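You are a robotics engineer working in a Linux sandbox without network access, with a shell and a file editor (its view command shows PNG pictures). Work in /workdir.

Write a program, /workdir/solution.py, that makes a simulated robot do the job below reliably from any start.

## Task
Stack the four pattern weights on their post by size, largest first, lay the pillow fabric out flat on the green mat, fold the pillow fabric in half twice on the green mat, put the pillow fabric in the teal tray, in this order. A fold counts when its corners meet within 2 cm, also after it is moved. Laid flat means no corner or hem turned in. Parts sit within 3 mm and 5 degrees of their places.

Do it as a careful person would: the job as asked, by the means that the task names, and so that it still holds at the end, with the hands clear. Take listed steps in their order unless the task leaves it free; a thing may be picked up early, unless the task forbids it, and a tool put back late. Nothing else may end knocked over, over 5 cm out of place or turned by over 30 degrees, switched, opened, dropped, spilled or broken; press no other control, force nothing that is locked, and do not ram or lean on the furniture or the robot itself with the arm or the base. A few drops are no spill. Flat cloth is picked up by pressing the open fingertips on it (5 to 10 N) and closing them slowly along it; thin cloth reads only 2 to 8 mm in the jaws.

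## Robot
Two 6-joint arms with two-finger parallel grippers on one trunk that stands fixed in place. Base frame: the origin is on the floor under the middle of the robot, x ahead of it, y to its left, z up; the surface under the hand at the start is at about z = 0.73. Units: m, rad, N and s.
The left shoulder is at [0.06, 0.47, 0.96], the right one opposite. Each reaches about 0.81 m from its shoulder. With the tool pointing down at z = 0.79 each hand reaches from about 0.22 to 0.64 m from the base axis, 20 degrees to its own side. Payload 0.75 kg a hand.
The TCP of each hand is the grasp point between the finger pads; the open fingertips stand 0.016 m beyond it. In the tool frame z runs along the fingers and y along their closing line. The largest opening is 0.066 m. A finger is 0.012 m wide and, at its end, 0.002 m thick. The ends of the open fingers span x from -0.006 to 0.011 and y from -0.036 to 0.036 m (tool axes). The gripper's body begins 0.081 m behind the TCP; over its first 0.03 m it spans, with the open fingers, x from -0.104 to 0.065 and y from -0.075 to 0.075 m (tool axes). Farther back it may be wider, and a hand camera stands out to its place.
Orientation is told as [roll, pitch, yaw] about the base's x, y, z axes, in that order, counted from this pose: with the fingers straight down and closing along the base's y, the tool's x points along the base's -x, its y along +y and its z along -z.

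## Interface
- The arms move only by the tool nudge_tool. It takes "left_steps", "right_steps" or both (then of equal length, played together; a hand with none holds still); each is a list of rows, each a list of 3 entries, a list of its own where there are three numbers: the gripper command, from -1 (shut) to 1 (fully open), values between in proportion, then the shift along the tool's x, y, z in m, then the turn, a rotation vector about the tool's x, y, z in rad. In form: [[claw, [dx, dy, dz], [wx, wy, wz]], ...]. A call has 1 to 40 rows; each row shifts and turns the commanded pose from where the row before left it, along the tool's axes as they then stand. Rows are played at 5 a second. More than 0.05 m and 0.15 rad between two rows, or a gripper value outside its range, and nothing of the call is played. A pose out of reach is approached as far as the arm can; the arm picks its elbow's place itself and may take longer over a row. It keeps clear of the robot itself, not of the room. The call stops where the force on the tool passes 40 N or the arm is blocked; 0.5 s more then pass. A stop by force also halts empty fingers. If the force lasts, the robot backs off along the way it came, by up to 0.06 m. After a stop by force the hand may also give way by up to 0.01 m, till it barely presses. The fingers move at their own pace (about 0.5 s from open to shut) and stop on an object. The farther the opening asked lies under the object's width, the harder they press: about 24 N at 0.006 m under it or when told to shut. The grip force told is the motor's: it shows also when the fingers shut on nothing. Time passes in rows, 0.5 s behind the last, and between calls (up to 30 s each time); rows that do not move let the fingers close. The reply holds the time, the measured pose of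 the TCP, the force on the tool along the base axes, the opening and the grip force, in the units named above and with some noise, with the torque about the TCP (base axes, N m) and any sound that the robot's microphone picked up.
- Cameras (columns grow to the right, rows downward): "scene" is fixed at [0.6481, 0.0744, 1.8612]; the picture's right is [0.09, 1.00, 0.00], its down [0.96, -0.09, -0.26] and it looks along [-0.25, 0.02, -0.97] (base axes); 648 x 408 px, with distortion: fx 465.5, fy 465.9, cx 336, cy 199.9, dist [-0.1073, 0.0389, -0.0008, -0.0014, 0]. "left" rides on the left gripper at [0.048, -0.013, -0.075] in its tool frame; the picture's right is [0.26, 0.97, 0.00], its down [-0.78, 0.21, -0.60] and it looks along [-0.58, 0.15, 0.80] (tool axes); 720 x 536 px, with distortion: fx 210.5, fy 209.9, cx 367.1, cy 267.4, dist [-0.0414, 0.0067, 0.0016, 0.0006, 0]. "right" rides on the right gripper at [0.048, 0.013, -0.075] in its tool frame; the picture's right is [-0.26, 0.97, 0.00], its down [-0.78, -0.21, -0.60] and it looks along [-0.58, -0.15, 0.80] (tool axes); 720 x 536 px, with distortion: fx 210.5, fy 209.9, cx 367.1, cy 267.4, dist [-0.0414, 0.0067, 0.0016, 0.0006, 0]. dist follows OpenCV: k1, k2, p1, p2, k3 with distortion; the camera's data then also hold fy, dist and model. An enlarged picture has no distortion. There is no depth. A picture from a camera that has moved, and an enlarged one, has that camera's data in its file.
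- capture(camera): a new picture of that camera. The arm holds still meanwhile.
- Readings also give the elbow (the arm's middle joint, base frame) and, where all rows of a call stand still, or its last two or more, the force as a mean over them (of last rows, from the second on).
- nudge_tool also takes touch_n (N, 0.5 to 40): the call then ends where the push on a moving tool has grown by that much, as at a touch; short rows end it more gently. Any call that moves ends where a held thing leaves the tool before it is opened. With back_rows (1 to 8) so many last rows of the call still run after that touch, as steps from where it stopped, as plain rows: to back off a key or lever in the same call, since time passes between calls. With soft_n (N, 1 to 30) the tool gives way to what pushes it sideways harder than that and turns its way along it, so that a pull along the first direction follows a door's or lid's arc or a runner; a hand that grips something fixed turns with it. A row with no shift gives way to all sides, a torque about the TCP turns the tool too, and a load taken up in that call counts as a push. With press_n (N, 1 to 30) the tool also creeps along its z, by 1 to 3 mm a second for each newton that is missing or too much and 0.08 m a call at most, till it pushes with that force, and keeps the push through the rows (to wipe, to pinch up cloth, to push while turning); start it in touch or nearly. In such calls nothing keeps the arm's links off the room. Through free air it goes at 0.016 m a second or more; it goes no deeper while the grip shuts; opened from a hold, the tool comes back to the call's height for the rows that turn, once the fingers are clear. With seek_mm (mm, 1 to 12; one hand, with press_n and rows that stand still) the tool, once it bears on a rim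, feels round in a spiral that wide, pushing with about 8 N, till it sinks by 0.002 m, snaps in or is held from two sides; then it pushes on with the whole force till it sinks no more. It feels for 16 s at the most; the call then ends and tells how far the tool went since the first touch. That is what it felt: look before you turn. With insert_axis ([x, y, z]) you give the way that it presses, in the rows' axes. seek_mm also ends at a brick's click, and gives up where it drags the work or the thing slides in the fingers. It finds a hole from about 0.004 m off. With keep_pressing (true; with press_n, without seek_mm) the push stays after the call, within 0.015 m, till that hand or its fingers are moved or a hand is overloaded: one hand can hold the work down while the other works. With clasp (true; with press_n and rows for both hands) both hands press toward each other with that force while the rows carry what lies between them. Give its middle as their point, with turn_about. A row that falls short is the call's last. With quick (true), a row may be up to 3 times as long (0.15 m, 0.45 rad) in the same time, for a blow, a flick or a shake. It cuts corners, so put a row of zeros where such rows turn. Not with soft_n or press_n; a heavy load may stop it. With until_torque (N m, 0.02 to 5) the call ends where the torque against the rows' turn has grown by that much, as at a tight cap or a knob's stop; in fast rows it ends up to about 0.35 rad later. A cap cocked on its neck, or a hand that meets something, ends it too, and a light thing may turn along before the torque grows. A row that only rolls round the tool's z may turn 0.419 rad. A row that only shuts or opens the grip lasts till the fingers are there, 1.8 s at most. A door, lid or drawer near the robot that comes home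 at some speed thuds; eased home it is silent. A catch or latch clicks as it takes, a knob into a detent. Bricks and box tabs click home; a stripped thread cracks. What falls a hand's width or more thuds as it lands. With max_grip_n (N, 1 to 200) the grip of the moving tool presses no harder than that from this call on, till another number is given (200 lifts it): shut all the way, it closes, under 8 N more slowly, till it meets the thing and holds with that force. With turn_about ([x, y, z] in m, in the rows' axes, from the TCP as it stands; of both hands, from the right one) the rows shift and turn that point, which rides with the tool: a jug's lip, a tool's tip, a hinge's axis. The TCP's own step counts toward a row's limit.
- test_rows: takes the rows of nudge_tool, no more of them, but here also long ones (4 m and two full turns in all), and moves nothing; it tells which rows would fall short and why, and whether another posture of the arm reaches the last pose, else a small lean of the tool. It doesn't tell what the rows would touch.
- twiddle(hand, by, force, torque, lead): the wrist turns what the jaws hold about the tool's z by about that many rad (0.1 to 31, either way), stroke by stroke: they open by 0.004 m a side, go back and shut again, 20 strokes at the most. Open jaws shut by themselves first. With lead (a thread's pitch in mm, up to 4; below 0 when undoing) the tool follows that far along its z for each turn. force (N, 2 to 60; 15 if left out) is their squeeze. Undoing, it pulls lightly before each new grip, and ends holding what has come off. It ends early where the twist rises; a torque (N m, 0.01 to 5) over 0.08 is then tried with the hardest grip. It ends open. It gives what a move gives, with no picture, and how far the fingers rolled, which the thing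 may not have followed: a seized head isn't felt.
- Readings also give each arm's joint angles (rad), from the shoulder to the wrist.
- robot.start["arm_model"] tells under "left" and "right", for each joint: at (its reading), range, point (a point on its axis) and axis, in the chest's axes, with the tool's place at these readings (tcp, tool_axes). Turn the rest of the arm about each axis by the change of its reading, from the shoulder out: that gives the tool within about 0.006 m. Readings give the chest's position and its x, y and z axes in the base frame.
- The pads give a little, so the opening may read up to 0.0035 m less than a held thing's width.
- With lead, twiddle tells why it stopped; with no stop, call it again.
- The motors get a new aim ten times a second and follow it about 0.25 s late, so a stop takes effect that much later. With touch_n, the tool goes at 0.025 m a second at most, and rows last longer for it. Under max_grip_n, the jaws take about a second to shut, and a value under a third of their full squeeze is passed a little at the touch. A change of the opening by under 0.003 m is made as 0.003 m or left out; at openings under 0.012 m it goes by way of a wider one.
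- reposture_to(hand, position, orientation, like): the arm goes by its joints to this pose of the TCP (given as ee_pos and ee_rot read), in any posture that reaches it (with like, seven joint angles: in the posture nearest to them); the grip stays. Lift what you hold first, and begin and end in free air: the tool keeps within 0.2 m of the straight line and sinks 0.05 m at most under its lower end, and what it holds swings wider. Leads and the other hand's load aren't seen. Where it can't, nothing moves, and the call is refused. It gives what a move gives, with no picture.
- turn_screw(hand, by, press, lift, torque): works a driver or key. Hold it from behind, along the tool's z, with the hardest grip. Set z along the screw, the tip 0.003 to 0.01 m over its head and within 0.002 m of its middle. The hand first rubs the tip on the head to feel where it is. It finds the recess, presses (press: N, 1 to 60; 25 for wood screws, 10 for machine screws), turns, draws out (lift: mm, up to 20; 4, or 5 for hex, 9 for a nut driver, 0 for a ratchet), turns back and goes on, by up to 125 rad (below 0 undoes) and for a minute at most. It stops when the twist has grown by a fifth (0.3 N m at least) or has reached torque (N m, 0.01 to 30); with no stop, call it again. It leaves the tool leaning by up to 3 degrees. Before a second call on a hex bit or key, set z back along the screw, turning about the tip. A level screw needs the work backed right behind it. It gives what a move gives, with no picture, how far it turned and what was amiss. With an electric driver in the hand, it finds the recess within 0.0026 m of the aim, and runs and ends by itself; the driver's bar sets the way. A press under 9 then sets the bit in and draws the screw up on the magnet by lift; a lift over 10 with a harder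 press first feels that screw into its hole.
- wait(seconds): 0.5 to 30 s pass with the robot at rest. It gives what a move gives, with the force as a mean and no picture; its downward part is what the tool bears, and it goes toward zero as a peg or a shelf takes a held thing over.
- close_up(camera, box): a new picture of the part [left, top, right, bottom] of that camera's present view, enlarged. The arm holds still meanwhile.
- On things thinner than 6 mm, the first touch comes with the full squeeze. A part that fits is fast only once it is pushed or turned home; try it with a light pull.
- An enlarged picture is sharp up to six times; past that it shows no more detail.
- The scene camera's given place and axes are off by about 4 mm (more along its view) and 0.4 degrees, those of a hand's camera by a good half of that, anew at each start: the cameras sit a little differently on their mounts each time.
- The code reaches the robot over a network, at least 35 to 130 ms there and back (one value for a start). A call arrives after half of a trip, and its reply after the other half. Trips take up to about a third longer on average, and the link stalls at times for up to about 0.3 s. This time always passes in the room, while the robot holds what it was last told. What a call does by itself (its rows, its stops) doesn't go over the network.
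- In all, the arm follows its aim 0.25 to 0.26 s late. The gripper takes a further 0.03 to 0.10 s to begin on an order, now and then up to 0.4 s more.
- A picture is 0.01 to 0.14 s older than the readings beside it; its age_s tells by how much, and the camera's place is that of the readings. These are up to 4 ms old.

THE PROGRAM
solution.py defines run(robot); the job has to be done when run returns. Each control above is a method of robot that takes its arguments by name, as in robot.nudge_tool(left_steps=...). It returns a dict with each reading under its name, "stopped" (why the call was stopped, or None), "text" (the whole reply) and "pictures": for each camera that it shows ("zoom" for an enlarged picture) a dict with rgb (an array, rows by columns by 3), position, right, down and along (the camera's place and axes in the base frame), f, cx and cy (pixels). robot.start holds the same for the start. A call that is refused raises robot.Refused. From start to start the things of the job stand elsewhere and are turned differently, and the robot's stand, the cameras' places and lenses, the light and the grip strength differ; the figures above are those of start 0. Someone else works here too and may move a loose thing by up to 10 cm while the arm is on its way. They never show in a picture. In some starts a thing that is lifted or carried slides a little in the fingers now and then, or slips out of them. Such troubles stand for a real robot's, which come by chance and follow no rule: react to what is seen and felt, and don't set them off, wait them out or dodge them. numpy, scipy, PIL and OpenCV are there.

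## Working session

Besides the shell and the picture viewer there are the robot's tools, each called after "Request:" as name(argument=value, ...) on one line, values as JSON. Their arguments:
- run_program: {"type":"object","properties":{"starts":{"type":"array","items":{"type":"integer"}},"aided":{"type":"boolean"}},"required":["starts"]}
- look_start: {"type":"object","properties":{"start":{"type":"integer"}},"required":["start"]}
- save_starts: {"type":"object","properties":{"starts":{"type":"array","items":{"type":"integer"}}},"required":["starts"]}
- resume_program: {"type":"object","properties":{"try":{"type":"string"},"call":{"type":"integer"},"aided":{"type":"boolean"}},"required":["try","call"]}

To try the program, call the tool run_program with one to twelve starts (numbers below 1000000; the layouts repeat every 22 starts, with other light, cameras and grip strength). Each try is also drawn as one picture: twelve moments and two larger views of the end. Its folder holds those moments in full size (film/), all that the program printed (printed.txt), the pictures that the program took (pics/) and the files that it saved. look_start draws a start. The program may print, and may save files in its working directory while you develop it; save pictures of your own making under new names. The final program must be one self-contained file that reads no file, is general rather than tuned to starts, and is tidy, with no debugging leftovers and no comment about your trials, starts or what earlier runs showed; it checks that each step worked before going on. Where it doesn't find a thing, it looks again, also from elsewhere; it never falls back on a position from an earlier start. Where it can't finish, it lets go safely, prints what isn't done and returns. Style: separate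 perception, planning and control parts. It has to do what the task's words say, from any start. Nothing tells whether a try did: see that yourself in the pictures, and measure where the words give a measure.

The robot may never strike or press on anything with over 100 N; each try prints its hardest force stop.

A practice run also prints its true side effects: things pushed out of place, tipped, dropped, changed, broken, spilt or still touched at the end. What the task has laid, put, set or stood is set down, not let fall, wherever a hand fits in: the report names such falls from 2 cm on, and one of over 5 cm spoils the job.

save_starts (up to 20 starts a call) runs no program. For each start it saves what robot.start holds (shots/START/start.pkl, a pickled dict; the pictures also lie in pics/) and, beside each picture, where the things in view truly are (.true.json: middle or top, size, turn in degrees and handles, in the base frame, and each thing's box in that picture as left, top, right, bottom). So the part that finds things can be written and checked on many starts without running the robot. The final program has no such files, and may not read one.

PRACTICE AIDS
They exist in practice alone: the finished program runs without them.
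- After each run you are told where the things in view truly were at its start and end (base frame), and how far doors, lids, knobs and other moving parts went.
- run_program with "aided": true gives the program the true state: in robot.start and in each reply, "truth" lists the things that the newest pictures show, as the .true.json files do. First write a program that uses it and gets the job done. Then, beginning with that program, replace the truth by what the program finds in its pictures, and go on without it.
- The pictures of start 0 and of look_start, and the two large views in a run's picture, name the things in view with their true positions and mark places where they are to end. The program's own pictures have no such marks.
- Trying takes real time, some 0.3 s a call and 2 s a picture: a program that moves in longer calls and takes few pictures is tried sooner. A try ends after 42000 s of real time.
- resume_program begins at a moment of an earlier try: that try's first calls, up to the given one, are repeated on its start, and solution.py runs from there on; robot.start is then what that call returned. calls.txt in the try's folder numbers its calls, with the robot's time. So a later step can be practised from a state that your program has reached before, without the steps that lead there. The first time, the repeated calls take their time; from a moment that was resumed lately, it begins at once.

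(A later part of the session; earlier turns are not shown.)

```bash
cd /workdir && wc -l src/* && cat src/80_fold*
```

```text
  145 src/00_head.py
  195 src/10_view.py
  119 src/15_things.py
  200 src/20_fabric_view.py
  129 src/30_arm.py
   70 src/35_reach.py
   26 src/38_weight_plan.py
  156 src/40_fabric_plan.py
  177 src/50_rig.py
  144 src/55_hands.py
   58 src/60_calib.py
  140 src/65_weights.py
  229 src/75_fabric.py
   75 src/80_fold.py
 1863 total
def sight_lower_hem(rig, expected):
    """The corners of the near hem that lies under the hands, as their cameras show them; None unless it lies open."""
    (left, left_open), (right, right_open) = (tip_near(rig.hand_view(hand), expected[hand], 0.06) for hand in HANDS)
    log('NOTE low', which_corner(right), which_corner(left), 'xo'[int(right_open)] + 'xo'[int(left_open)], round(1000 * length(left.place - right.place))); KEEP.get('mark') and moved(); mark()  #dev
    if left_open and right_open and length(left.place - right.place) > FABRIC_SIZE[1] - 0.02:
        return hem_corners(right.place, left.place, -1)
    return None


def fold_lengthwise(rig, table, seen):
    """Hang the fabric by its near hem, lay the far hem down where the near one was, and lower the held hem on it."""
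    spot = plan_spot(table)
    grips = take_hem(rig, table, spot, seen, -1)
    for _ in range(3):
        trail_out(rig, table, spot, grips, -1, [(way, HEM_SPAN, height) for way, height in (
            (-0.16, 0.345), (-0.16, 0.315), (-0.045, 0.235), (0.06, 0.16), (0.09, 0.12), (0.02, 0.09), (-0.03, 0.055))])
        lower = sight_lower_hem(rig, hem_corners(*spot.place([(-0.07, way * FABRIC_SIZE[1] / 2) for way in (-1, 1)]), -1))
        if lower:
            right, left = lower["right"].place, lower["left"].place
            hem = Rectangle((right + left) / 2, None, bearing(leftward(right - left)))
            hold_out(rig, table, hem, grips, -1, [(0.018, HEM_SPAN + 0.01, 0.03)])
            return unpinch(rig, table, grips, sight_lower_hem(rig, lower) or lower)
    raise Mishap("the lower hem does not lie open")


def fold_across(rig, table, seen):
    """Lay the near end of the strip, which points away from the robot, on its far end; False if it was not taken."""
    reach, inset = FABRIC_SIZE[1] / 2 - SCOOP_BITE, 0.025
    near = seen.hem(-1)
    across = unit(near["left"].place - near["right"].place)
    ahead = -leftward(across)
    grips = scoop(rig, table, {hand: seen.nearest(corner.place - SIDE[hand] * inset * across)
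                               for hand, corner in near.items()}, ahead, 2)
    if grips is None:
        return False
    middle = (grips["left"].point + grips["right"].point)[:2] / 2
    span = length(grips["left"].point - grips["right"].point)
    def lead(frame, stations):
        swing = turn((frame.yaw - bearing(ahead)) * UP)
        rig.move({hand: [Pose(held_across(frame, way, span, height)[hand], swing @ grips[hand].axes) for way, height in stations] for hand in HANDS}, 0.12, rest=1)
    crease = Rectangle(np.array([table.mat.corners[:, 0].min() + 0.03, middle[1]]), None, bearing(ahead))
    crease.middle[0] = max(crease.middle[0], 0.32)
    lead(crease, [(0.0, reach + 0.03), (0.55 * reach, 0.85 * reach), (0.83 * reach, 0.5 * reach)]); cg('up')
    expected = hem_corners(*crease.place([(reach + SCOOP_BITE, way * FABRIC_SIZE[0] / 4) for way in (-1, 1)]), 1)
    (left, _), (right, _) = (tip_near(rig.hand_view(hand), expected[hand], 0.06) for hand in HANDS)
    mark(); log('NOTE far', which_corner(left), ((left.place - expected['left'].place) * 1000).round(), ((right.place - left.place) * 1000).round()); look_at_fabric(rig, table)  #dev
    end = Rectangle(left.place, None, bearing(leftward(right.place - left.place)))
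    end = end._replace(middle=end.place((-SCOOP_BITE, (middle - near["left"].place) @ across)))
    lead(end, [(-0.005, 0.05), (0.0, 0.009)])
    where(rig); [rig.hand_view(h) for h in HANDS]; moved(); cg('down')  #dev
    unscoop(rig, HANDS, end.axes[:, 0], FULL_OPENING)
    return True


def put_in_tray(rig, table, seen, inset=0.06):
    """Carry the packet by its open far edge, so that no layer hangs loose, and lay it in the tray; False if it was not taken."""
    ahead, across = seen.box.axes.T
    grips = scoop(rig, table, {"left": seen.nearest(seen.hem(1)["left"].place - inset * across)}, -ahead, 4)
    if grips is None:
        return False
    grip, tray = grips["left"], table.vessels["teal tray"].outline
    way = tray.axes[:, 1]
    end = tray.place((-(grip.point[:2] - seen.middle) @ across, 0.066))
    drop = FABRIC_SIZE[1] / 2 - SCOOP_BITE
    carry(rig, table, {"left": facing_of(grip)}, [{"left": above(seen.middle, drop + 0.09)}], 0.15)
    rig.hand_view('left'); cg('hang')  #dev
    facings = {"left": heading(bearing(facing_of(grip)) + bearing(way) - seen.box.yaw)}
    carry(rig, table, facings, [{"left": above(end - (drop - 0.01) * way, drop + 0.09)}], 0.15, rest=3)
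    carry(rig, table, facings, [{"left": above(end - short * way, height)} for short, height in (
        (drop - 0.01, drop + 0.015), (0.75 * drop, 0.82 * drop), (0.02, 0.042), (0.0, 0.014))], 0.1)
    rig.hand_view('left'); cg('down'); where(rig, 'left')  #dev
    unscoop(rig, ["left"], way, 0.036)
    return True
```

```bash
cd /workdir && cat src/55_hands*
```

```text
def travel(rig, poses, opening=None, rest=0):
    """Go over everything on the table to above the given poses."""
    paths = {}
    for hand, pose in poses.items():
        paths[hand] = [end if end.point[2] > TABLE_Z + TRAVEL_HEIGHT else Pose(above(end.point, TRAVEL_HEIGHT), end.axes)
                       for end in (rig.goal(hand), pose)]
    return rig.move(paths, speed=0.23, jaws=None if opening is None else dict.fromkeys(poses, opening), rest=rest)


def carry(rig, table, facings, stations, speed=0.2, rest=0):
    """Lead the hands that hold the fabric through stations."""
    if not rig.move(plan_carry(rig.arms, table, facings, stations), speed, rest=rest):
        raise Mishap("a hand was stopped on its way")


def press_down(rig, poses, push=PINCH_PUSH):
    """Set the fingertips of one or both hands down with a light push."""
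    if max(rig.goal(hand).point[2] - pose.point[2] for hand, pose in poses.items()) > 0.025:
        rig.move({hand: raised(pose, 0.012) for hand, pose in poses.items()})
    poses = {hand: Pose(pose.point + rig.miss(hand) - push / 5000 * UP, pose.axes) for hand, pose in poses.items()}
    for _ in range(4):
        arrived = rig.move(poses, speed=0.06)
        where(rig, *poses)  #dev
        poses = {hand: raised(pose, (rig.push(hand) - push) / 3000) for hand, pose in poses.items()
                 if not push - 3 < rig.push(hand) < push + 6}
        if not (arrived and poses):
            return


def sweep(rig, ends, opening):
    """Draw fingertips that bear on the fabric along the table to their ends."""
    for _ in range(2):
        rig.move({hand: shifted(rig.goal(hand), end - rig.tip(hand).point[:2]) for hand, end in ends.items()},
                 speed=0.04, jaws=dict.fromkeys(ends, opening))
        where(rig)  #dev
    [rig.hand_view(h) for h in ends if KEEP.get('peek')]  #dev


def lift_off(rig, hands):
    rig.move({hand: Pose(rig.tip(hand).point + 0.07 * UP, rig.goal(hand).axes) for hand in hands}, speed=0.15)


def gather(rig, hand, pose):
    """Take hold of the uppermost fold of a heap: a bunch of folds would tangle in the jaws."""
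    for height in np.arange(0.031, 0.0, -0.008):
        rig.set_jaws({hand: HEAP_BITE.opening})
        rig.move({hand: raised(pose, height)}, speed=0.12)
        where(rig, hand); rig.hand_view(hand)  #dev
        rig.set_jaws({hand: AIR_GRIP}, rows=4)
        log('PINCHED', hand, rig.opening(hand))  #dev
        if rig.opening(hand) > 0.0015:
            break
    rig.move({hand: raised(pose, height + 0.03)}, speed=0.1)
    rig.hand_view(hand)  #dev


def pinch(rig, hand, pose):
    """Gather a pleat of the uppermost layer between the fingertips; tells where they were set down."""
    press_down(rig, {hand: pose})
    grip = rig.tip(hand)
    rig.set_jaws({hand: FABRIC_GRIP})
    rig.move({hand: raised(pose, 0.035)}, speed=0.1)
    log('PINCHED', hand, rig.opening(hand)); rig.hand_view(hand)  #dev
    return grip


def scoop(rig, table, places, inward, layers):
    """Take all layers at one or two places on a hem; tells the poses of the grips, or None if a layer stayed behind."""
    middle = np.mean(list(places.values()), axis=0)
    plans = {hand: plan_scoop(rig.arms[hand], table, place, inward, layers, 0.56 * unit(middle - place))
             for hand, place in places.items()}
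    poses = {hand: pose for hand, (pose, _) in plans.items()}
    if max(cost for _, cost in plans.values()) > 10:
        raise Mishap("a hem is out of reach")
    travel(rig, poses, SCOOP_BITE + SCOOP_RUN_UP)
    press_down(rig, poses, SCOOP_PUSH)
    grips = {hand: Pose(rig.tip(hand).point, pose.axes) for hand, pose in poses.items()}
    rig.set_jaws(dict.fromkeys(poses, FABRIC_GRIP), rows=9)
    rig.move({hand: raised(pose, 0.04) for hand, pose in poses.items()}, speed=0.1)
    for h in poses: log('PINCHED', h, rig.opening(h)); rig.hand_view(h); log('VIEW1')  #dev
    cg('sc'); C = np.array(Spy.truth['pillow fabric']['own_corners'])  #dev
    if C[length(C[:, :2] - middle) < 0.15, 2].min() > 0.74:
        return grips
    log('NOTE MISSED')  #dev
    rig.move({hand: raised(shifted(pose, 0.01 * inward), 0.006) for hand, pose in poses.items()}, speed=0.1)
    unscoop(rig, poses, -inward, 0.05)
    return None


def let_go(rig, hands, opening):
    """Open the jaws and draw the fingers straight up."""
    rig.set_jaws(dict.fromkeys(hands, opening))
    lift_off(rig, hands)


def unpinch(rig, table, grips, corners):
    """Set the held corners of a hem down in their places.

    The hands come down toward each other, so that the loose ends trail out behind them and are not
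    turned under. The opening fingers then draw the pleats out flat."""
    across = unit(corners["left"].place - corners["right"].place)
    ends = {hand: plan_release(rig.arms[hand], table, grips[hand], corners[hand]) for hand in HANDS}
    rig.move({hand: raised(shifted(end, -0.008 * SIDE[hand] * across), 0.02) for hand, end in ends.items()}, speed=0.12)
    pleats = {hand: end for hand, end in ends.items() if grips[hand] is not HANGING_GRIP}
    press_down(rig, {hand: shifted(end, -0.034 * SIDE[hand] * across) for hand, end in pleats.items()})
    if KEEP.get('mark'): rig.hand_view('left'); moved(); cg('P')  #dev
    for hand, end in pleats.items():
        sweep(rig, {hand: end.point[:2] + 0.003 * SIDE[hand] * across}, PLEAT_WIDTH)
        if KEEP.get('mark'): moved(); cg('S')  #dev
    lift_off(rig, pleats)
    for hand in set(ends) - set(pleats):
        rig.move({hand: raised(ends[hand], 0.004)}, speed=0.1)
        let_go(rig, [hand], FULL_OPENING)


def unscoop(rig, hands, outward, opening):
    """Let go of a scooped hem by drawing the outer fingers away, so that it falls outward."""
    rig.move({hand: shifted(rig.goal(hand), opening / 2 * outward) for hand in hands}, 0.04, dict.fromkeys(hands, opening))
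    where(rig, *hands); [rig.hand_view(h) for h in hands]; cg('open')  #dev
    lift_off(rig, hands)


def swivel(rig, table, strip, goal):
    """Turn the strip on the mat under the fingertips of both hands."""
    paths = plan_swivel(rig.arms, table, strip, goal)
    starts = {hand: path[0] for hand, path in paths.items()}
    travel(rig, starts, STROKING_JAWS)
    press_down(rig, starts, 13.0)
    rig.move({hand: [raised(pose, rig.goal(hand).point[2] - path[0].point[2]) for pose in path[1:]]
              for hand, path in paths.items()}, speed=0.06)
    where(rig); rig.scene_view(above(table.mat.corners))  #dev
    lift_off(rig, HANDS)


def stroke(rig, table, strokes, push=PINCH_PUSH):
    """Shift the fabric under the fingertips of one or both hands; a stroke tells a place and a shift."""
    plans = {hand: plan_stroke(rig.arms[hand], table, *path) for hand, path in strokes.items()}
    poses = {hand: pose for hand, (pose, _) in plans.items()}
    if max(cost for _, cost in plans.values()) < 10 and travel(rig, poses, STROKING_JAWS):
        press_down(rig, poses, push)
        sweep(rig, {hand: rig.tip(hand).point[:2] + shift for hand, (_, shift) in strokes.items()}, STROKING_JAWS)
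        lift_off(rig, strokes)
```

```bash
cd /workdir && cat src/40_fabric_plan*
```

```text
# How far inside the rim the fingertips are set down, how wide they open, and the angle from a tip's
# middle line to the pleat that they raise.
Bite = namedtuple("Bite", "margin opening slant")
HEAP_BITE = Bite(0.008, 0.05, 0.0)
# Where a hand has a corner, along and across the corner's middle line, and how it is turned from that line.
Grip = namedtuple("Grip", "offset skew")
HANGING_GRIP = Grip(np.array([0.022, 0.0]), 0.0)


def hem_bite(hand, way):
    """The bite that gathers the end of a hem which both hands will hold, and will lay down going ahead (1) or back (-1)."""
    return Bite(0.01, PLEAT_WIDTH, -way * SIDE[hand] * np.pi / 4)


def plan_pinch(arm, table, place, facing, opening, twist, lean=(0, 0)):
    """The pose that sets both fingertips on the fabric about a place, and what it costs."""
    pose, cost = hand_pose(arm, above(place, table.floor_at(place)), facing, table.obstacles, opening, twist,
                           level=True, inside=table.vessels.get(table.vessel_at(place)), lean=lean)
    return raised(pose, 0.001 + 0.004 * abs(pose.axes[2, 0])), cost


def plan_bite(arm, table, tip, bite, swing=0.0):
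    """The pose in which to pinch a tip that will then be turned by some angle, and what it costs."""
    edges = heading(bearing(tip.inward) + np.array([-np.pi / 4, np.pi / 4]))
    outward = bearing(arm.outward(tip.place))
    facing = heading(outward + min((wrapped(bearing(tip.inward) + bite.slant + half - outward) for half in (0, np.pi)),
                                   key=lambda twist: max(1.3 * abs(twist), abs(twist + swing))))
    for freedom in (1.5, 0.2):
        place = tip.place + (bite.margin + bite.opening / 2 * np.abs(edges @ leftward(facing))) @ edges
        pose, cost = plan_pinch(arm, table, place, facing, bite.opening, freedom)
        facing = facing_of(pose)
    return pose, cost


def grip_on(corner, pose):
    return Grip(np.array([corner.inward, leftward(corner.inward)]) @ (pose.point[:2] - corner.place),
                bearing(facing_of(pose)) - bearing(corner.inward))


def plan_release(arm, table, grip, corner):
    """The pose in which a hand has a held corner in a given place."""
    place = corner.place + grip.offset @ [corner.inward, leftward(corner.inward)]
    return plan_pinch(arm, table, place, heading(bearing(corner.inward) + grip.skew), PLEAT_WIDTH, 0.8)[0]


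def plan_scoop(arm, table, hem, inward, layers, lean):
    """The pose with one fingertip on the mat before a hem and one on its layers, and what it costs."""
    opening = SCOOP_BITE + SCOOP_RUN_UP
    facing = leftward(inward) * np.copysign(1, leftward(inward) @ arm.outward(hem))
    pose, cost = plan_pinch(arm, table, hem + (SCOOP_BITE - opening / 2) * inward, facing, opening, 0.0, lean)
    tilt = turn(-layers * LAYER / opening * np.r_[leftward(inward), 0])
    return Pose(pose.point + layers * LAYER / 2 * UP, tilt @ pose.axes), cost


def plan_heap_grip(arms, table, seen, tried):
    """The hand and the place on its rim by which to lift a heap of fabric, away from places tried in vain.

    In a vessel the fingers have most room at the middle of a side."""
    tips, vessel = seen.corners() + seen.tips(), table.vessels.get(table.vessel_at(seen.middle))
    if vessel:
        floor = vessel.outline.grown(-0.012)
        tips = [Tip(floor.place(side * floor.size / 2 + aside * leftward(side)), -floor.axes @ side, np.pi + 3 * abs(aside))
                for side, aside in product(heading(np.arange(4) * np.pi / 2), (-0.035, -0.012, 0.012, 0.035))]

    def cost(option):
        hand, tip = option
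        return (0.03 * plan_bite(arms[hand], table, tip, HEAP_BITE)[1] + 0.5 * abs(tip.angle - np.pi / 2)
                + 2 * abs(table.mat.local(tip.place)[1]) + 0.8 * tip.place[0]
                + 0.2 * sum(length(tip.place - place) < 0.015 for place in tried))

    return min(product(HANDS, tips), key=cost)


def plan_spot(table):
    """Where the flat fabric is to lie: on the mat, near the robot, and clear of what stands around."""
    mat, obstacles = table.mat, table.obstacles
    edge = np.linspace(-0.5, 0.5, 12)
    rim = np.array([part for t in edge for part in ((t, -0.5), (t, 0.5), (0.5, t))]) * FABRIC_SIZE

    def cost(spot):
        free = clearance(obstacles, above(spot.place(rim))).min()
        elbow_room = clearance([thing for thing in obstacles if thing.height > 0.02], above(spot.corners))
        return (30 * max(0.015 - free, 0) + 30 * max(0.015 - mat.depth(spot.corners).min(), 0)
                + 30 * np.sum(np.maximum(0.09 - elbow_room, 0) ** 2) + abs(spot.middle[0] - 0.46) + 3 * spot.yaw ** 2
                + 0.5 * abs(mat.local(spot.middle)[1]))

    return min((Rectangle(mat.place((x, y)), FABRIC_SIZE, mat.yaw + yaw) for x, y, yaw in product(
        np.arange(-0.04, 0.041, 0.01), np.arange(-0.05, 0.051, 0.005), np.arange(-0.2, 0.21, 0.04))), key=cost)


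def next_corner(arm, table, seen, bite, held, loosed):
    """The corner that shares a long hem with a held one, once the fabric has been trailed away from the robot
    by that corner and by another point; None if it is hidden. It trails on that point's side."""
    tips = [tip for tip in seen.tips() if tip.angle < 2.1 and tip.place[0] < seen.rim[:, 0].min() + 0.08
            and length(tip.place - held[:2]) > length(tip.place - loosed[:2]) - 0.02
            and plan_bite(arm, table, tip, bite)[1] < 10]
    return min(tips, key=lambda tip: abs(length(above(tip.place) - held) - HEM_SPAN - 0.03), default=None)


def plan_stretch(seen, line):
    """The strokes, by hand, that draw the fabric taut between a right and a left corner."""
    right, left = (seen.corners()[index] for index in line)
    pull = unit(left.place - right.place) * np.clip(seen.shortfall(line) / 2 + 0.004, 0.005, 0.04)
    return {hand: (corner.place + 0.035 * corner.inward, SIDE[hand] * pull) for hand, corner in zip(HANDS, (left, right))}


def plan_stroke(arm, table, place, shift):
    """The pose in which shut fingertips begin a stroke, and what it costs."""
    floor, inside = table.floor_at(place), table.vessels.get(table.vessel_at(place))
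    pose, cost = max((hand_pose(arm, above(end, floor), None, table.obstacles, STROKING_JAWS, 1.5, inside=inside)
                      for end in (place, place + shift)), key=lambda option: option[1])
    return Pose(above(place, floor + 0.002), pose.axes), cost


def plan_swivel(arms, table, strip, goal):
    """The poses through which two hands turn the strip under their fingertips, till it lies as a goal does."""
    paths = {hand: [] for hand in HANDS}
    for share, (hand, along) in product(np.linspace(0, 1, 10), zip(HANDS, (0.085, -0.14))):
        between = Rectangle(strip.middle + share ** 2 * (goal.middle - strip.middle), None,
                            strip.yaw + share * (goal.yaw - strip.yaw))
        place = between.place((0.0, along))
        facing = heading(between.yaw + 0.75 - 0.75 * SIDE[hand])
        pose, _ = hand_pose(arms[hand], above(place, 0.002), facing, table.obstacles, STROKING_JAWS,
                            lean=0.3 * arms[hand].outward(place))
        paths[hand].append(raised(pose, 0.005 * length(pose.axes[2, :2])))
    return paths


def held_across(spot, ahead, span, height):
    """Both hands' points when they hold an edge across a spot, some way ahead of its middle."""
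    return {hand: above(spot.place((ahead, SIDE[hand] * span / 2)), height) for hand in HANDS}


def landing(drop, height):
    """For fabric that hangs down by a drop: how far short of its place and how high the held edge
    goes on the way down, so that the rest trails out behind it."""
    return [(drop + 0.05, drop + 0.04), (drop + 0.05, drop + 0.015), (0.78 * drop, 0.78 * drop),
            (0.03, 0.02 + height), (0.0, height)]


def plan_carry(arms, table, facings, stations):
    """Each holding hand's poses through stations, which tell the fingertips' points by hand.

    Two hands that hold the fabric up lean away from each other, so that they keep clear of it."""
    paths = {hand: [] for hand in stations[0]}
    for station in stations:
        middle = np.mean(list(station.values()), axis=0)
        for hand, point in station.items():
            lean = unit((middle - point)[:2]) * max(point[2] - TABLE_Z, 1.2 - 7 * length((middle - point)[:2]))
            outward = bearing(arms[hand].outward(point))
            facing = heading(outward + np.clip(wrapped(bearing(facings[hand]) - outward), -2.4, 2.4))
            paths[hand].append(hand_pose(arms[hand], point, facing, table.obstacles, 0.03, 0.3, lean=lean,
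                                         inside=table.vessels.get(table.vessel_at(point)))[0])
    return paths
```

```bash
cd /workdir && cat src/75_fabric* src/35_reach* && sed -n 1,75p src/00_head.py
```

```text
def look_at_fabric(rig, table):
    """The fabric's silhouette, from an enlarged picture of wherever it lies."""
    for _ in range(3):
        extent = fabric_extent(rig.scene_view())
        if extent is not None:
            top = TopView(rig.scene_view(above(extent.grown(0.05).corners)), extent.middle,
                          length(extent.size) / 2 + 0.05, 0.001, table.floor_at(extent.middle) + 0.003)
            for patch in fabric_patches(top):
                fab(); log('   seen', round(top.area(patch), 4), Silhouette(top, patch).box)  #dev
                return Silhouette(top, patch)
    raise Mishap("the fabric is not to be seen")


def take_tip(rig, table, hand, tip, bite, later):
    """Pinch a tip of the fabric after a close look at it; its middle line is to run in another direction later.

    Tells the grip."""
    arm, swing = rig.arms[hand], wrapped(bearing(later) - bearing(tip.inward))
    pose, cost = plan_bite(arm, table, tip, bite, swing)
    if cost > 10:
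        raise Mishap("a tip of the fabric is out of reach")
    if not travel(rig, {hand: pose}, bite.opening):
        raise Mishap("a hand was stopped on its way")
    if table.vessel_at(tip.place) == "basket":
        return gather(rig, hand, pose)
    tip, _ = tip_near(rig.hand_view(hand), tip)
    closer, cost = plan_bite(arm, table, tip, bite, swing)
    log('closer', (1000 * (closer.point - pose.point)).round(), round(cost, 2))  #dev
    return grip_on(tip, pinch(rig, hand, closer if cost < 10 else pose))


def span_of(rig):
    return float(length(rig.goal("left").point - rig.goal("right").point))


def hang_from(rig, hand, place):
    """Lift the fabric clear of everything by one hand, and bring it over a place."""
    arm, start = rig.arms[hand], rig.goal(hand)
    rig.move({hand: [reaching(arm, np.maximum(start.point, above(start.point, 0.15)), facing_of(start)),
                     reaching(arm, above(arm.within(start.point, 0.58), 0.56)),
                     reaching(arm, above(arm.within(place, 0.7), 0.55))]}, speed=0.24, rest=2)


def trail(rig, hand, stations):
    """Trail the fabric from the other hand's side across the mat; stations tell the way gone and the height."""
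    hang_from(rig, hand, np.array([0.42, -0.15 * SIDE[hand]]))
    first = rig.goal(hand).point[:2]
    rig.move({hand: [reaching(rig.arms[hand], above(first + (0.0, SIDE[hand] * way), height)) for way, height in stations]})


def set_down(rig, table):
    """Lay whatever fabric the hands hold on the mat, and let go of it."""
    hands = [hand for hand in HANDS if rig.jaws[hand] <= FABRIC_GRIP]
    if len(hands) == 2:
        stations = [held_across(table.mat, -0.05, np.clip(span_of(rig), 0.22, 0.34), height) for height in (0.2, 0.02)]
        rig.move(plan_carry(rig.arms, table, {hand: facing_of(rig.goal(hand)) for hand in HANDS}, stations))
    elif hands:
        park(rig, [OTHER[hands[0]]])
        trail(rig, hands[0], [(0.0, 0.42), (0.3, 0.1), (0.32, 0.02)])
    if hands:
        let_go(rig, hands, 0.05)


def hold_out(rig, table, spot, grips, way, stations):
    """Carry the held edge of the fabric through stations, as it is to be laid down going ahead (1) or back (-1)."""
    ahead, across = spot.axes.T
    facings = {hand: heading(bearing(-way * ahead - SIDE[hand] * across) + grips[hand].skew) for hand in HANDS}
    carry(rig, table, facings, [held_across(spot, *station) for station in stations], 0.15, rest=2)
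    fab()  #dev


def sight_hanging_tip(rig, hand, twist):
    """Turn the hanging fabric, bring its lowest tip to the height of a level hand, and find it; None if it is gone."""
    arm, holder = rig.arms[hand], rig.arms[OTHER[hand]]
    top = rig.goal(OTHER[hand]).point
    region = Rectangle(top[:2], np.full(2, 0.22), bearing(arm.outward(top)))
    rig.move({hand: side_pose(arm, above(top, 0.28), 0.2)}, jaws={hand: FULL_OPENING})
    tip = hanging_tip([rig.hand_view(hand)], region._replace(size=region.size * [0, 1]), (0.01, 0.42))
    if tip is None:
        return None
    rise = min(TABLE_Z + 0.15 - tip.point[2], TABLE_Z + 0.63 - top[2])
    height = tip.point[2] + rise - TABLE_Z
    facing = heading(bearing(holder.outward(top)) + twist)
    rig.move({OTHER[hand]: reaching(holder, top + rise * UP, facing)}, rest=2)
    views = []
    for aside in (-0.13, 0.22, 0.03):
        rig.move({hand: side_pose(arm, above(top, height + 0.05), 0.15, SIDE[hand] * aside)}, rest=1)
        views.append(rig.hand_view(hand, np.concatenate([above(region.grown(-0.03).corners, height + way)
                                                         for way in (-0.05, 0.04)])))
    return hanging_tip(views, region, (max(height - 0.06, 0.08), height + 0.05))


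def take_hanging_corner(rig, hand):
    """Take the lowest corner of the fabric that hangs from the other hand, once it is turned edgeways
    to the jaws. Tells the way from grip to grip."""
    arm, holder, twist = rig.arms[hand], OTHER[hand], 0.0
    clear = side_pose(arm, above(rig.goal(holder).point, 0.28), 0.2)
    rig.swing(hand, clear)
    for tolerance in (0.55, 0.55, 0.7, 0.9, 1.6, 1.6):
        tip = sight_hanging_tip(rig, hand, twist)
        log('NOTE tip', tip_error(rig, hand, tip and tip.point))  #dev
        if tip is None:
            break
        askew = wrapped(2 * (tip.plane - bearing(arm.outward(tip.point)))) / 2
        log('NOTE', round(np.degrees(askew)))  #dev
        twist = wrapped(2 * (twist - askew)) / 2 if abs(twist - askew) > 2.2 else twist - askew
        if abs(askew) > tolerance:
            continue
        grip = tip.point + HANGING_GRIP.offset[0] * UP
        rig.move({hand: [side_pose(arm, grip, back) for back in (0.09, 0.03)]})
        rig.hand_view(hand)  #dev
        rig.steer(hand, side_pose(arm, grip, -0.016))
        rig.set_jaws({hand: AIR_GRIP}, rows=3)
        log('PINCHED', hand, rig.opening(hand))  #dev
        if rig.opening(hand) > AIR_GRIP + 0.0003:
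            chord, grip = span_of(rig), grip + 0.05 * UP
            aslant = grip + (chord - 0.04) * unit([0, SIDE[holder], 1])
            rig.move({hand: side_pose(arm, grip), holder: reaching(rig.arms[holder], aslant, facing_of(rig.goal(holder)))})
            rig.swing(hand, side_pose(arm, grip + 0.02 * UP, lean=0.4))
            return chord
        rig.set_jaws({hand: FULL_OPENING})
        rig.move({hand: side_pose(arm, grip, 0.12)})
    rig.swing(hand, side_pose(arm, clear.point, lean=0.3))
    raise Mishap("no corner of the fabric hangs free")


def trail_next_corner(rig, table, spot, hand, chord):
    """Trail the fabric away from the robot, and let go with the hand that has no corner.

    Tells the corner for that hand to take, or None."""
    keeper, span = OTHER[hand], np.clip(chord - 0.012, 0.24, 0.44)
    grips = {keeper: HANGING_GRIP, hand: Grip(None, bearing(facing_of(rig.goal(hand))) + SIDE[hand] * np.pi / 2)}
    lane = Rectangle(np.array([0.3, spot.middle[1] / 2]), None, 0.0)
    hold_out(rig, table, lane, grips, 0, [(0.12, span - 0.01, 0.4), (0.0, span, 0.4)])
    hold_out(rig, table, lane, grips, 0, [(0.0, span, 0.37), (0.31, span, 0.09)])
    loosed = above(rig.goal(hand).point, 0.04)
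    carry(rig, table, {hand: facing_of(rig.goal(hand))}, [{hand: loosed}])
    let_go(rig, [hand], 0.04)
    park(rig, [hand])
    return next_corner(rig.arms[hand], table, look_at_fabric(rig, table), hem_bite(hand, -1), rig.goal(keeper).point, loosed)


def unfurl(rig, table, spot, hand):
    """Open out the fabric that a hand holds by any point. The other hand takes the corner that hangs lowest,
    and the first one then takes the next corner. Till that gives them a long hem, they go on by turns."""
    for _ in range(4):
        if Spy.t > KEEP.get('limit', 1e9): raise StepFailed('time')  #dev
        hang_from(rig, hand, np.array([0.44, 0.03 * SIDE[hand]]))
        corner = trail_next_corner(rig, table, spot, hand, take_hanging_corner(rig, OTHER[hand]))
        if corner is None:
            log('NOTE no corner', held_corners(rig))  #dev
            hand = OTHER[hand]
            continue
        log('NOTE', held_corners(rig), which_corner(corner))  #dev
        grip = take_tip(rig, table, hand, corner, hem_bite(hand, -1), np.array([1.0, -SIDE[hand]]))
        seen = lay_out(rig, table, spot, {hand: grip, OTHER[hand]: HANGING_GRIP}, -1, HEM_SPAN + 0.015)
        if seen.is_spread():
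            return
        if seen.depth(rig.goal(hand).point) < -0.09:
            hand = OTHER[hand]
        let_go(rig, [OTHER[hand]], 0.04)
        park(rig, [OTHER[hand]])
    raise Mishap("the fabric shows no long hem")


def trail_out(rig, table, spot, grips, way, stations):
    """Hang the fabric up by the long hem in the hands and lower it through stations."""
    carry(rig, table, {hand: facing_of(rig.goal(hand)) for hand in HANDS},
          [{hand: above(rig.goal(hand).point, 0.14) for hand in HANDS}])
    hold_out(rig, table, spot, grips, way, [(0.0, stations[0][1] - 0.005, 0.38), stations[0]])
    hold_out(rig, table, spot, grips, way, stations[1:])


def lay_out(rig, table, spot, grips, way, span=HEM_SPAN):
    """Lay the fabric on its spot by the long hem in the hands, going ahead (1) or back (-1), and let go
    if it has spread. Tells its silhouette before that."""
    trail_out(rig, table, spot, grips, way, [(way * (0.14 - short), span, height) for short, height in landing(0.3, 0.024)])
    seen = look_at_fabric(rig, table)
    log('NOTE dis', round(1000 * seen.disorder(-way)), *map(which_corner, seen.hem(-way).values()))  #dev
    if seen.is_spread():
        unpinch(rig, table, grips, hem_corners(*spot.corners[list(Silhouette.HEMS[way])], way))
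    return seen


def take_hem(rig, table, spot, seen, way):
    """Take the far (1) or the near (-1) hem by both its ends; tells the grips."""
    ahead, across = spot.axes.T
    grips = {}
    for hand, corner in seen.hem(way).items():
        grips[hand] = take_tip(rig, table, hand, corner, hem_bite(hand, way), -way * ahead - SIDE[hand] * across)
        if len(grips) == 1:
            rig.move({hand: shifted(rig.goal(hand), -0.03 * SIDE[hand] * across)})
    log('grips', grips)  #dev
    return grips


def spread_out(rig, table, tried):
    """Get the fabric to lie flat on the mat, from whatever state it is in; tells its silhouette."""
    way, stretched = 1, []
    for _ in range(14):
        park(rig)
        survey(rig, table)
        seen, spot = look_at_fabric(rig, table), plan_spot(table)
        on_mat = table.mat.depth(seen.rim).min() > -0.003
        gaps(); log('NOTE', ''.join('xo'[int(o)] for o in seen.open_corners()), round(1000 * seen.deepest_dent()), round(1000 * table.mat.depth(seen.rim).min()))  #dev
        if on_mat and seen.is_flat():
            return seen
        if Spy.t > KEEP.get('limit', 1e9): raise StepFailed('time')  #dev
        slack = [line for line in (*seen.HEMS.values(), *seen.DIAGONALS) if line not in stretched
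                 and seen.shortfall(line) > 0.012 and seen.open_corners()[list(line)].all()]
        if seen.is_spread() and slack:
            stretched.append(max(slack, key=seen.shortfall))
            log('NOTE stretch', *stretched[-1])  #dev
            stroke(rig, table, plan_stretch(seen, stretched[-1]))
            continue
        stretched = []
        if seen.is_spread():
            way = min((-1, 1), key=lambda option: seen.disorder(option) + 0.005 * (option == way))
            log('NOTE relay', way)  #dev
            if not lay_out(rig, table, spot, take_hem(rig, table, spot, seen, way), way).is_spread():
                raise Mishap("a corner has slipped out")
        else:
            hand, tip = plan_heap_grip(rig.arms, table, seen, tried)
            tried.append(tip.place)
            take_tip(rig, table, hand, tip, HEAP_BITE, tip.inward)
            unfurl(rig, table, spot, hand)
    raise Mishap("the fabric does not lie flat")


def hand_shape(opening):
    """Points on the outside of a hand, from the point between its fingertips, in tool axes."""
    halves = [(0.005 + 0.38 * back, opening / 2 + 0.002 + 0.42 * back, back) for back in np.linspace(0, 0.063, 8)]
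    halves += [(0.022, 0.076, 0.09), (0.022, 0.05, 0.09), (0.0, 0.076, 0.09), (0.035, 0.035, 0.19)]
    points = [(a * x, b * y, -back) for x, y, back in halves for a, b in product((-1, 1), repeat=2)]
    camera_and_mount = [(0.04, 0.089), (0.06, 0.089), (-0.075, 0.122), (-0.105, 0.11), (-0.118, 0.135)]
    return np.array(points + [(x, y, -back) for x, back in camera_and_mount for y in (-0.024, 0, 0.024)])


def clearance(obstacles, points, inside=None):
    """How far points lie from the nearest obstacle; the one given as `inside` is hollow."""
    least = np.full(points.shape[:-1], 1.0)
    for obstacle in obstacles:
        aside = obstacle.outline.depth(points) * (1 if obstacle is inside else -1)
        least = np.minimum(least, np.maximum(aside, points[..., 2] - TABLE_Z - obstacle.height))
    return least


def hand_pose(arm, point, facing=None, obstacles=(), opening=0.0, twist=0.0, level=False, inside=None, lean=(0, 0)):
    """The pose that gets the fingertips to a point clear of obstacles, as upright and as nearly
    facing a given way as can be; also what that costs, which is over 10 if it cannot be done.

    twist: how far the hand may be turned from that way.  level: both fingertips at one height.
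    lean: the way that the fingers had best point, as long as their angle from upright."""
    outward = arm.outward(point)
    wanted = bearing(outward if facing is None else facing)
    leans = np.arange(-0.6, 1.5, 0.06)
    turns, ahead, aside = (part.ravel() for part in np.meshgrid(
        np.linspace(-twist, twist, 1 + 2 * int(twist / 0.1)), leans, [0.0] if level else np.linspace(-0.48, 0.48, 9)))
    toward = heading(wanted + turns) if level else outward[None]
    toward = toward * np.where(toward @ outward < 0, -1, 1)[:, None]
    tilts = ahead[:, None] * toward[:, ::-1] * [1, -1] + aside[:, None] * toward
    axes = (Rotation.from_rotvec(np.c_[tilts, np.zeros(len(tilts))])
            * Rotation.from_rotvec((wanted + turns)[:, None] * UP)).as_matrix() @ TOOL_DOWN
    shape = hand_shape(opening)
    body = point + shape @ axes.transpose(0, 2, 1)
    over_table = (body[..., 2] - TABLE_Z)[:, shape[:, 2] < -0.05].min(1)
    gap = np.minimum(clearance(obstacles, body, inside).min(1), over_table)
    short = arm.overreach(point, axes)
    cost = (turns ** 2 + length(tilts + leftward(lean)) ** 2 + 6000 * np.maximum(0.018 - gap, 0) ** 2
            + 10 * (gap < 0) + (short > 0) * (20 + 1000 * short))
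    best = np.argmin(cost)
    return Pose(np.asarray(point, float), axes[best]), cost[best]


def reaching(arm, point, facing=None):
    """An easy pose in free air."""
    return hand_pose(arm, point, facing)[0]


def side_pose(arm, point, back=0.0, aside=0.0, lean=1.4):
    """A nearly level hand in line with its arm, some way back from a point and swung aside about the shoulder."""
    outward = heading(bearing(arm.outward(point)) + aside)
    place = arm.shoulder[:2] + (length(point[:2] - arm.shoulder[:2]) - back) * outward
    return Pose(np.r_[place, point[2]], hand_axes(outward, lean))


def facing_of(pose):
    """The way that a hand would face if it were stood upright."""
    return unit(leftward(-pose.axes[:2, 1]) - pose.axes[:2, 0])


def shifted(pose, shift):
    return Pose(pose.point + np.r_[shift, 0], pose.axes)


def raised(pose, height):
    return Pose(pose.point + height * UP, pose.axes)


"""Stack the pattern weights on their post, then spread, fold and put away the pillow fabric.

Parts, in order: geometry, perception (pictures to places), planning (places to
hand poses), control (hand poses to robot calls) and the job that ties them up.

All places are told in the base frame as pinned to the cutting mat: its inch grid
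is the target against which the scene camera and both arms are calibrated.
"""
import re
from collections import namedtuple
from itertools import product

import cv2
import numpy as np
from scipy import ndimage
from scipy.interpolate import interp1d
from scipy.optimize import least_squares
from scipy.spatial.transform import Rotation

HANDS = ("left", "right")
OTHER = {"left": "right", "right": "left"}
SIDE = {"left": 1.0, "right": -1.0}
TABLE_Z = 0.73
GRID_PITCH = 0.0254
MAT_SIZE = np.array([0.42, 0.52])
FULL_OPENING = 0.066
FINGERTIP = np.array([0.003, 0.0, 0.0155])  # from the TCP, in tool axes
FABRIC_SIZE = np.array([0.31, 0.435])
WEIGHT_DIAMETERS = (0.058, 0.050, 0.042, 0.034)
WEIGHT_THICKNESS = 0.014
WEIGHT_HOLE = 0.011
WEIGHT_UNDER_TIPS = 0.0025  # how far a held weight stands out below the fingertips
POST_BASE_DIAMETER = 0.09
POST_BASE_HEIGHT = 0.012
POST_HEIGHT = 0.084
TRAVEL_HEIGHT = 0.125
PINCH_PUSH = 9.0
SCOOP_PUSH = 17.0
FABRIC_GRIP = 0.002  # the opening that holds the fabric without creasing it for good
AIR_GRIP = 0.0008  # the opening that holds a single corner
STROKING_JAWS = 0.006
PLEAT_WIDTH = 0.048  # how much of a hem a pinch gathers
HEM_SPAN = 0.35  # between two hands that hold a long hem taut by its gathered ends
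SCOOP_RUN_UP = 0.008  # how far outside a hem the outer finger is set down
SCOOP_BITE = 0.038
LAYER = 0.001
TOOL_DOWN = np.diag([-1.0, 1.0, -1.0])
UP = np.array([0.0, 0.0, 1.0])


class StepFailed(Exception):
    """A step of the job cannot be completed."""


class Mishap(Exception):
    """The fabric has not gone as meant, and has to be taken up afresh."""


# ======================================================================== geometry

Pose = namedtuple("Pose", "point axes")


def turn(vector):
    """Rotation matrix of a rotation vector."""
    return cv2.Rodrigues(np.asarray(vector, float))[0]


def turn_vector(matrix):
    return Rotation.from_matrix(matrix).as_rotvec()


def length(vectors):
    return np.linalg.norm(vectors, axis=-1)
```

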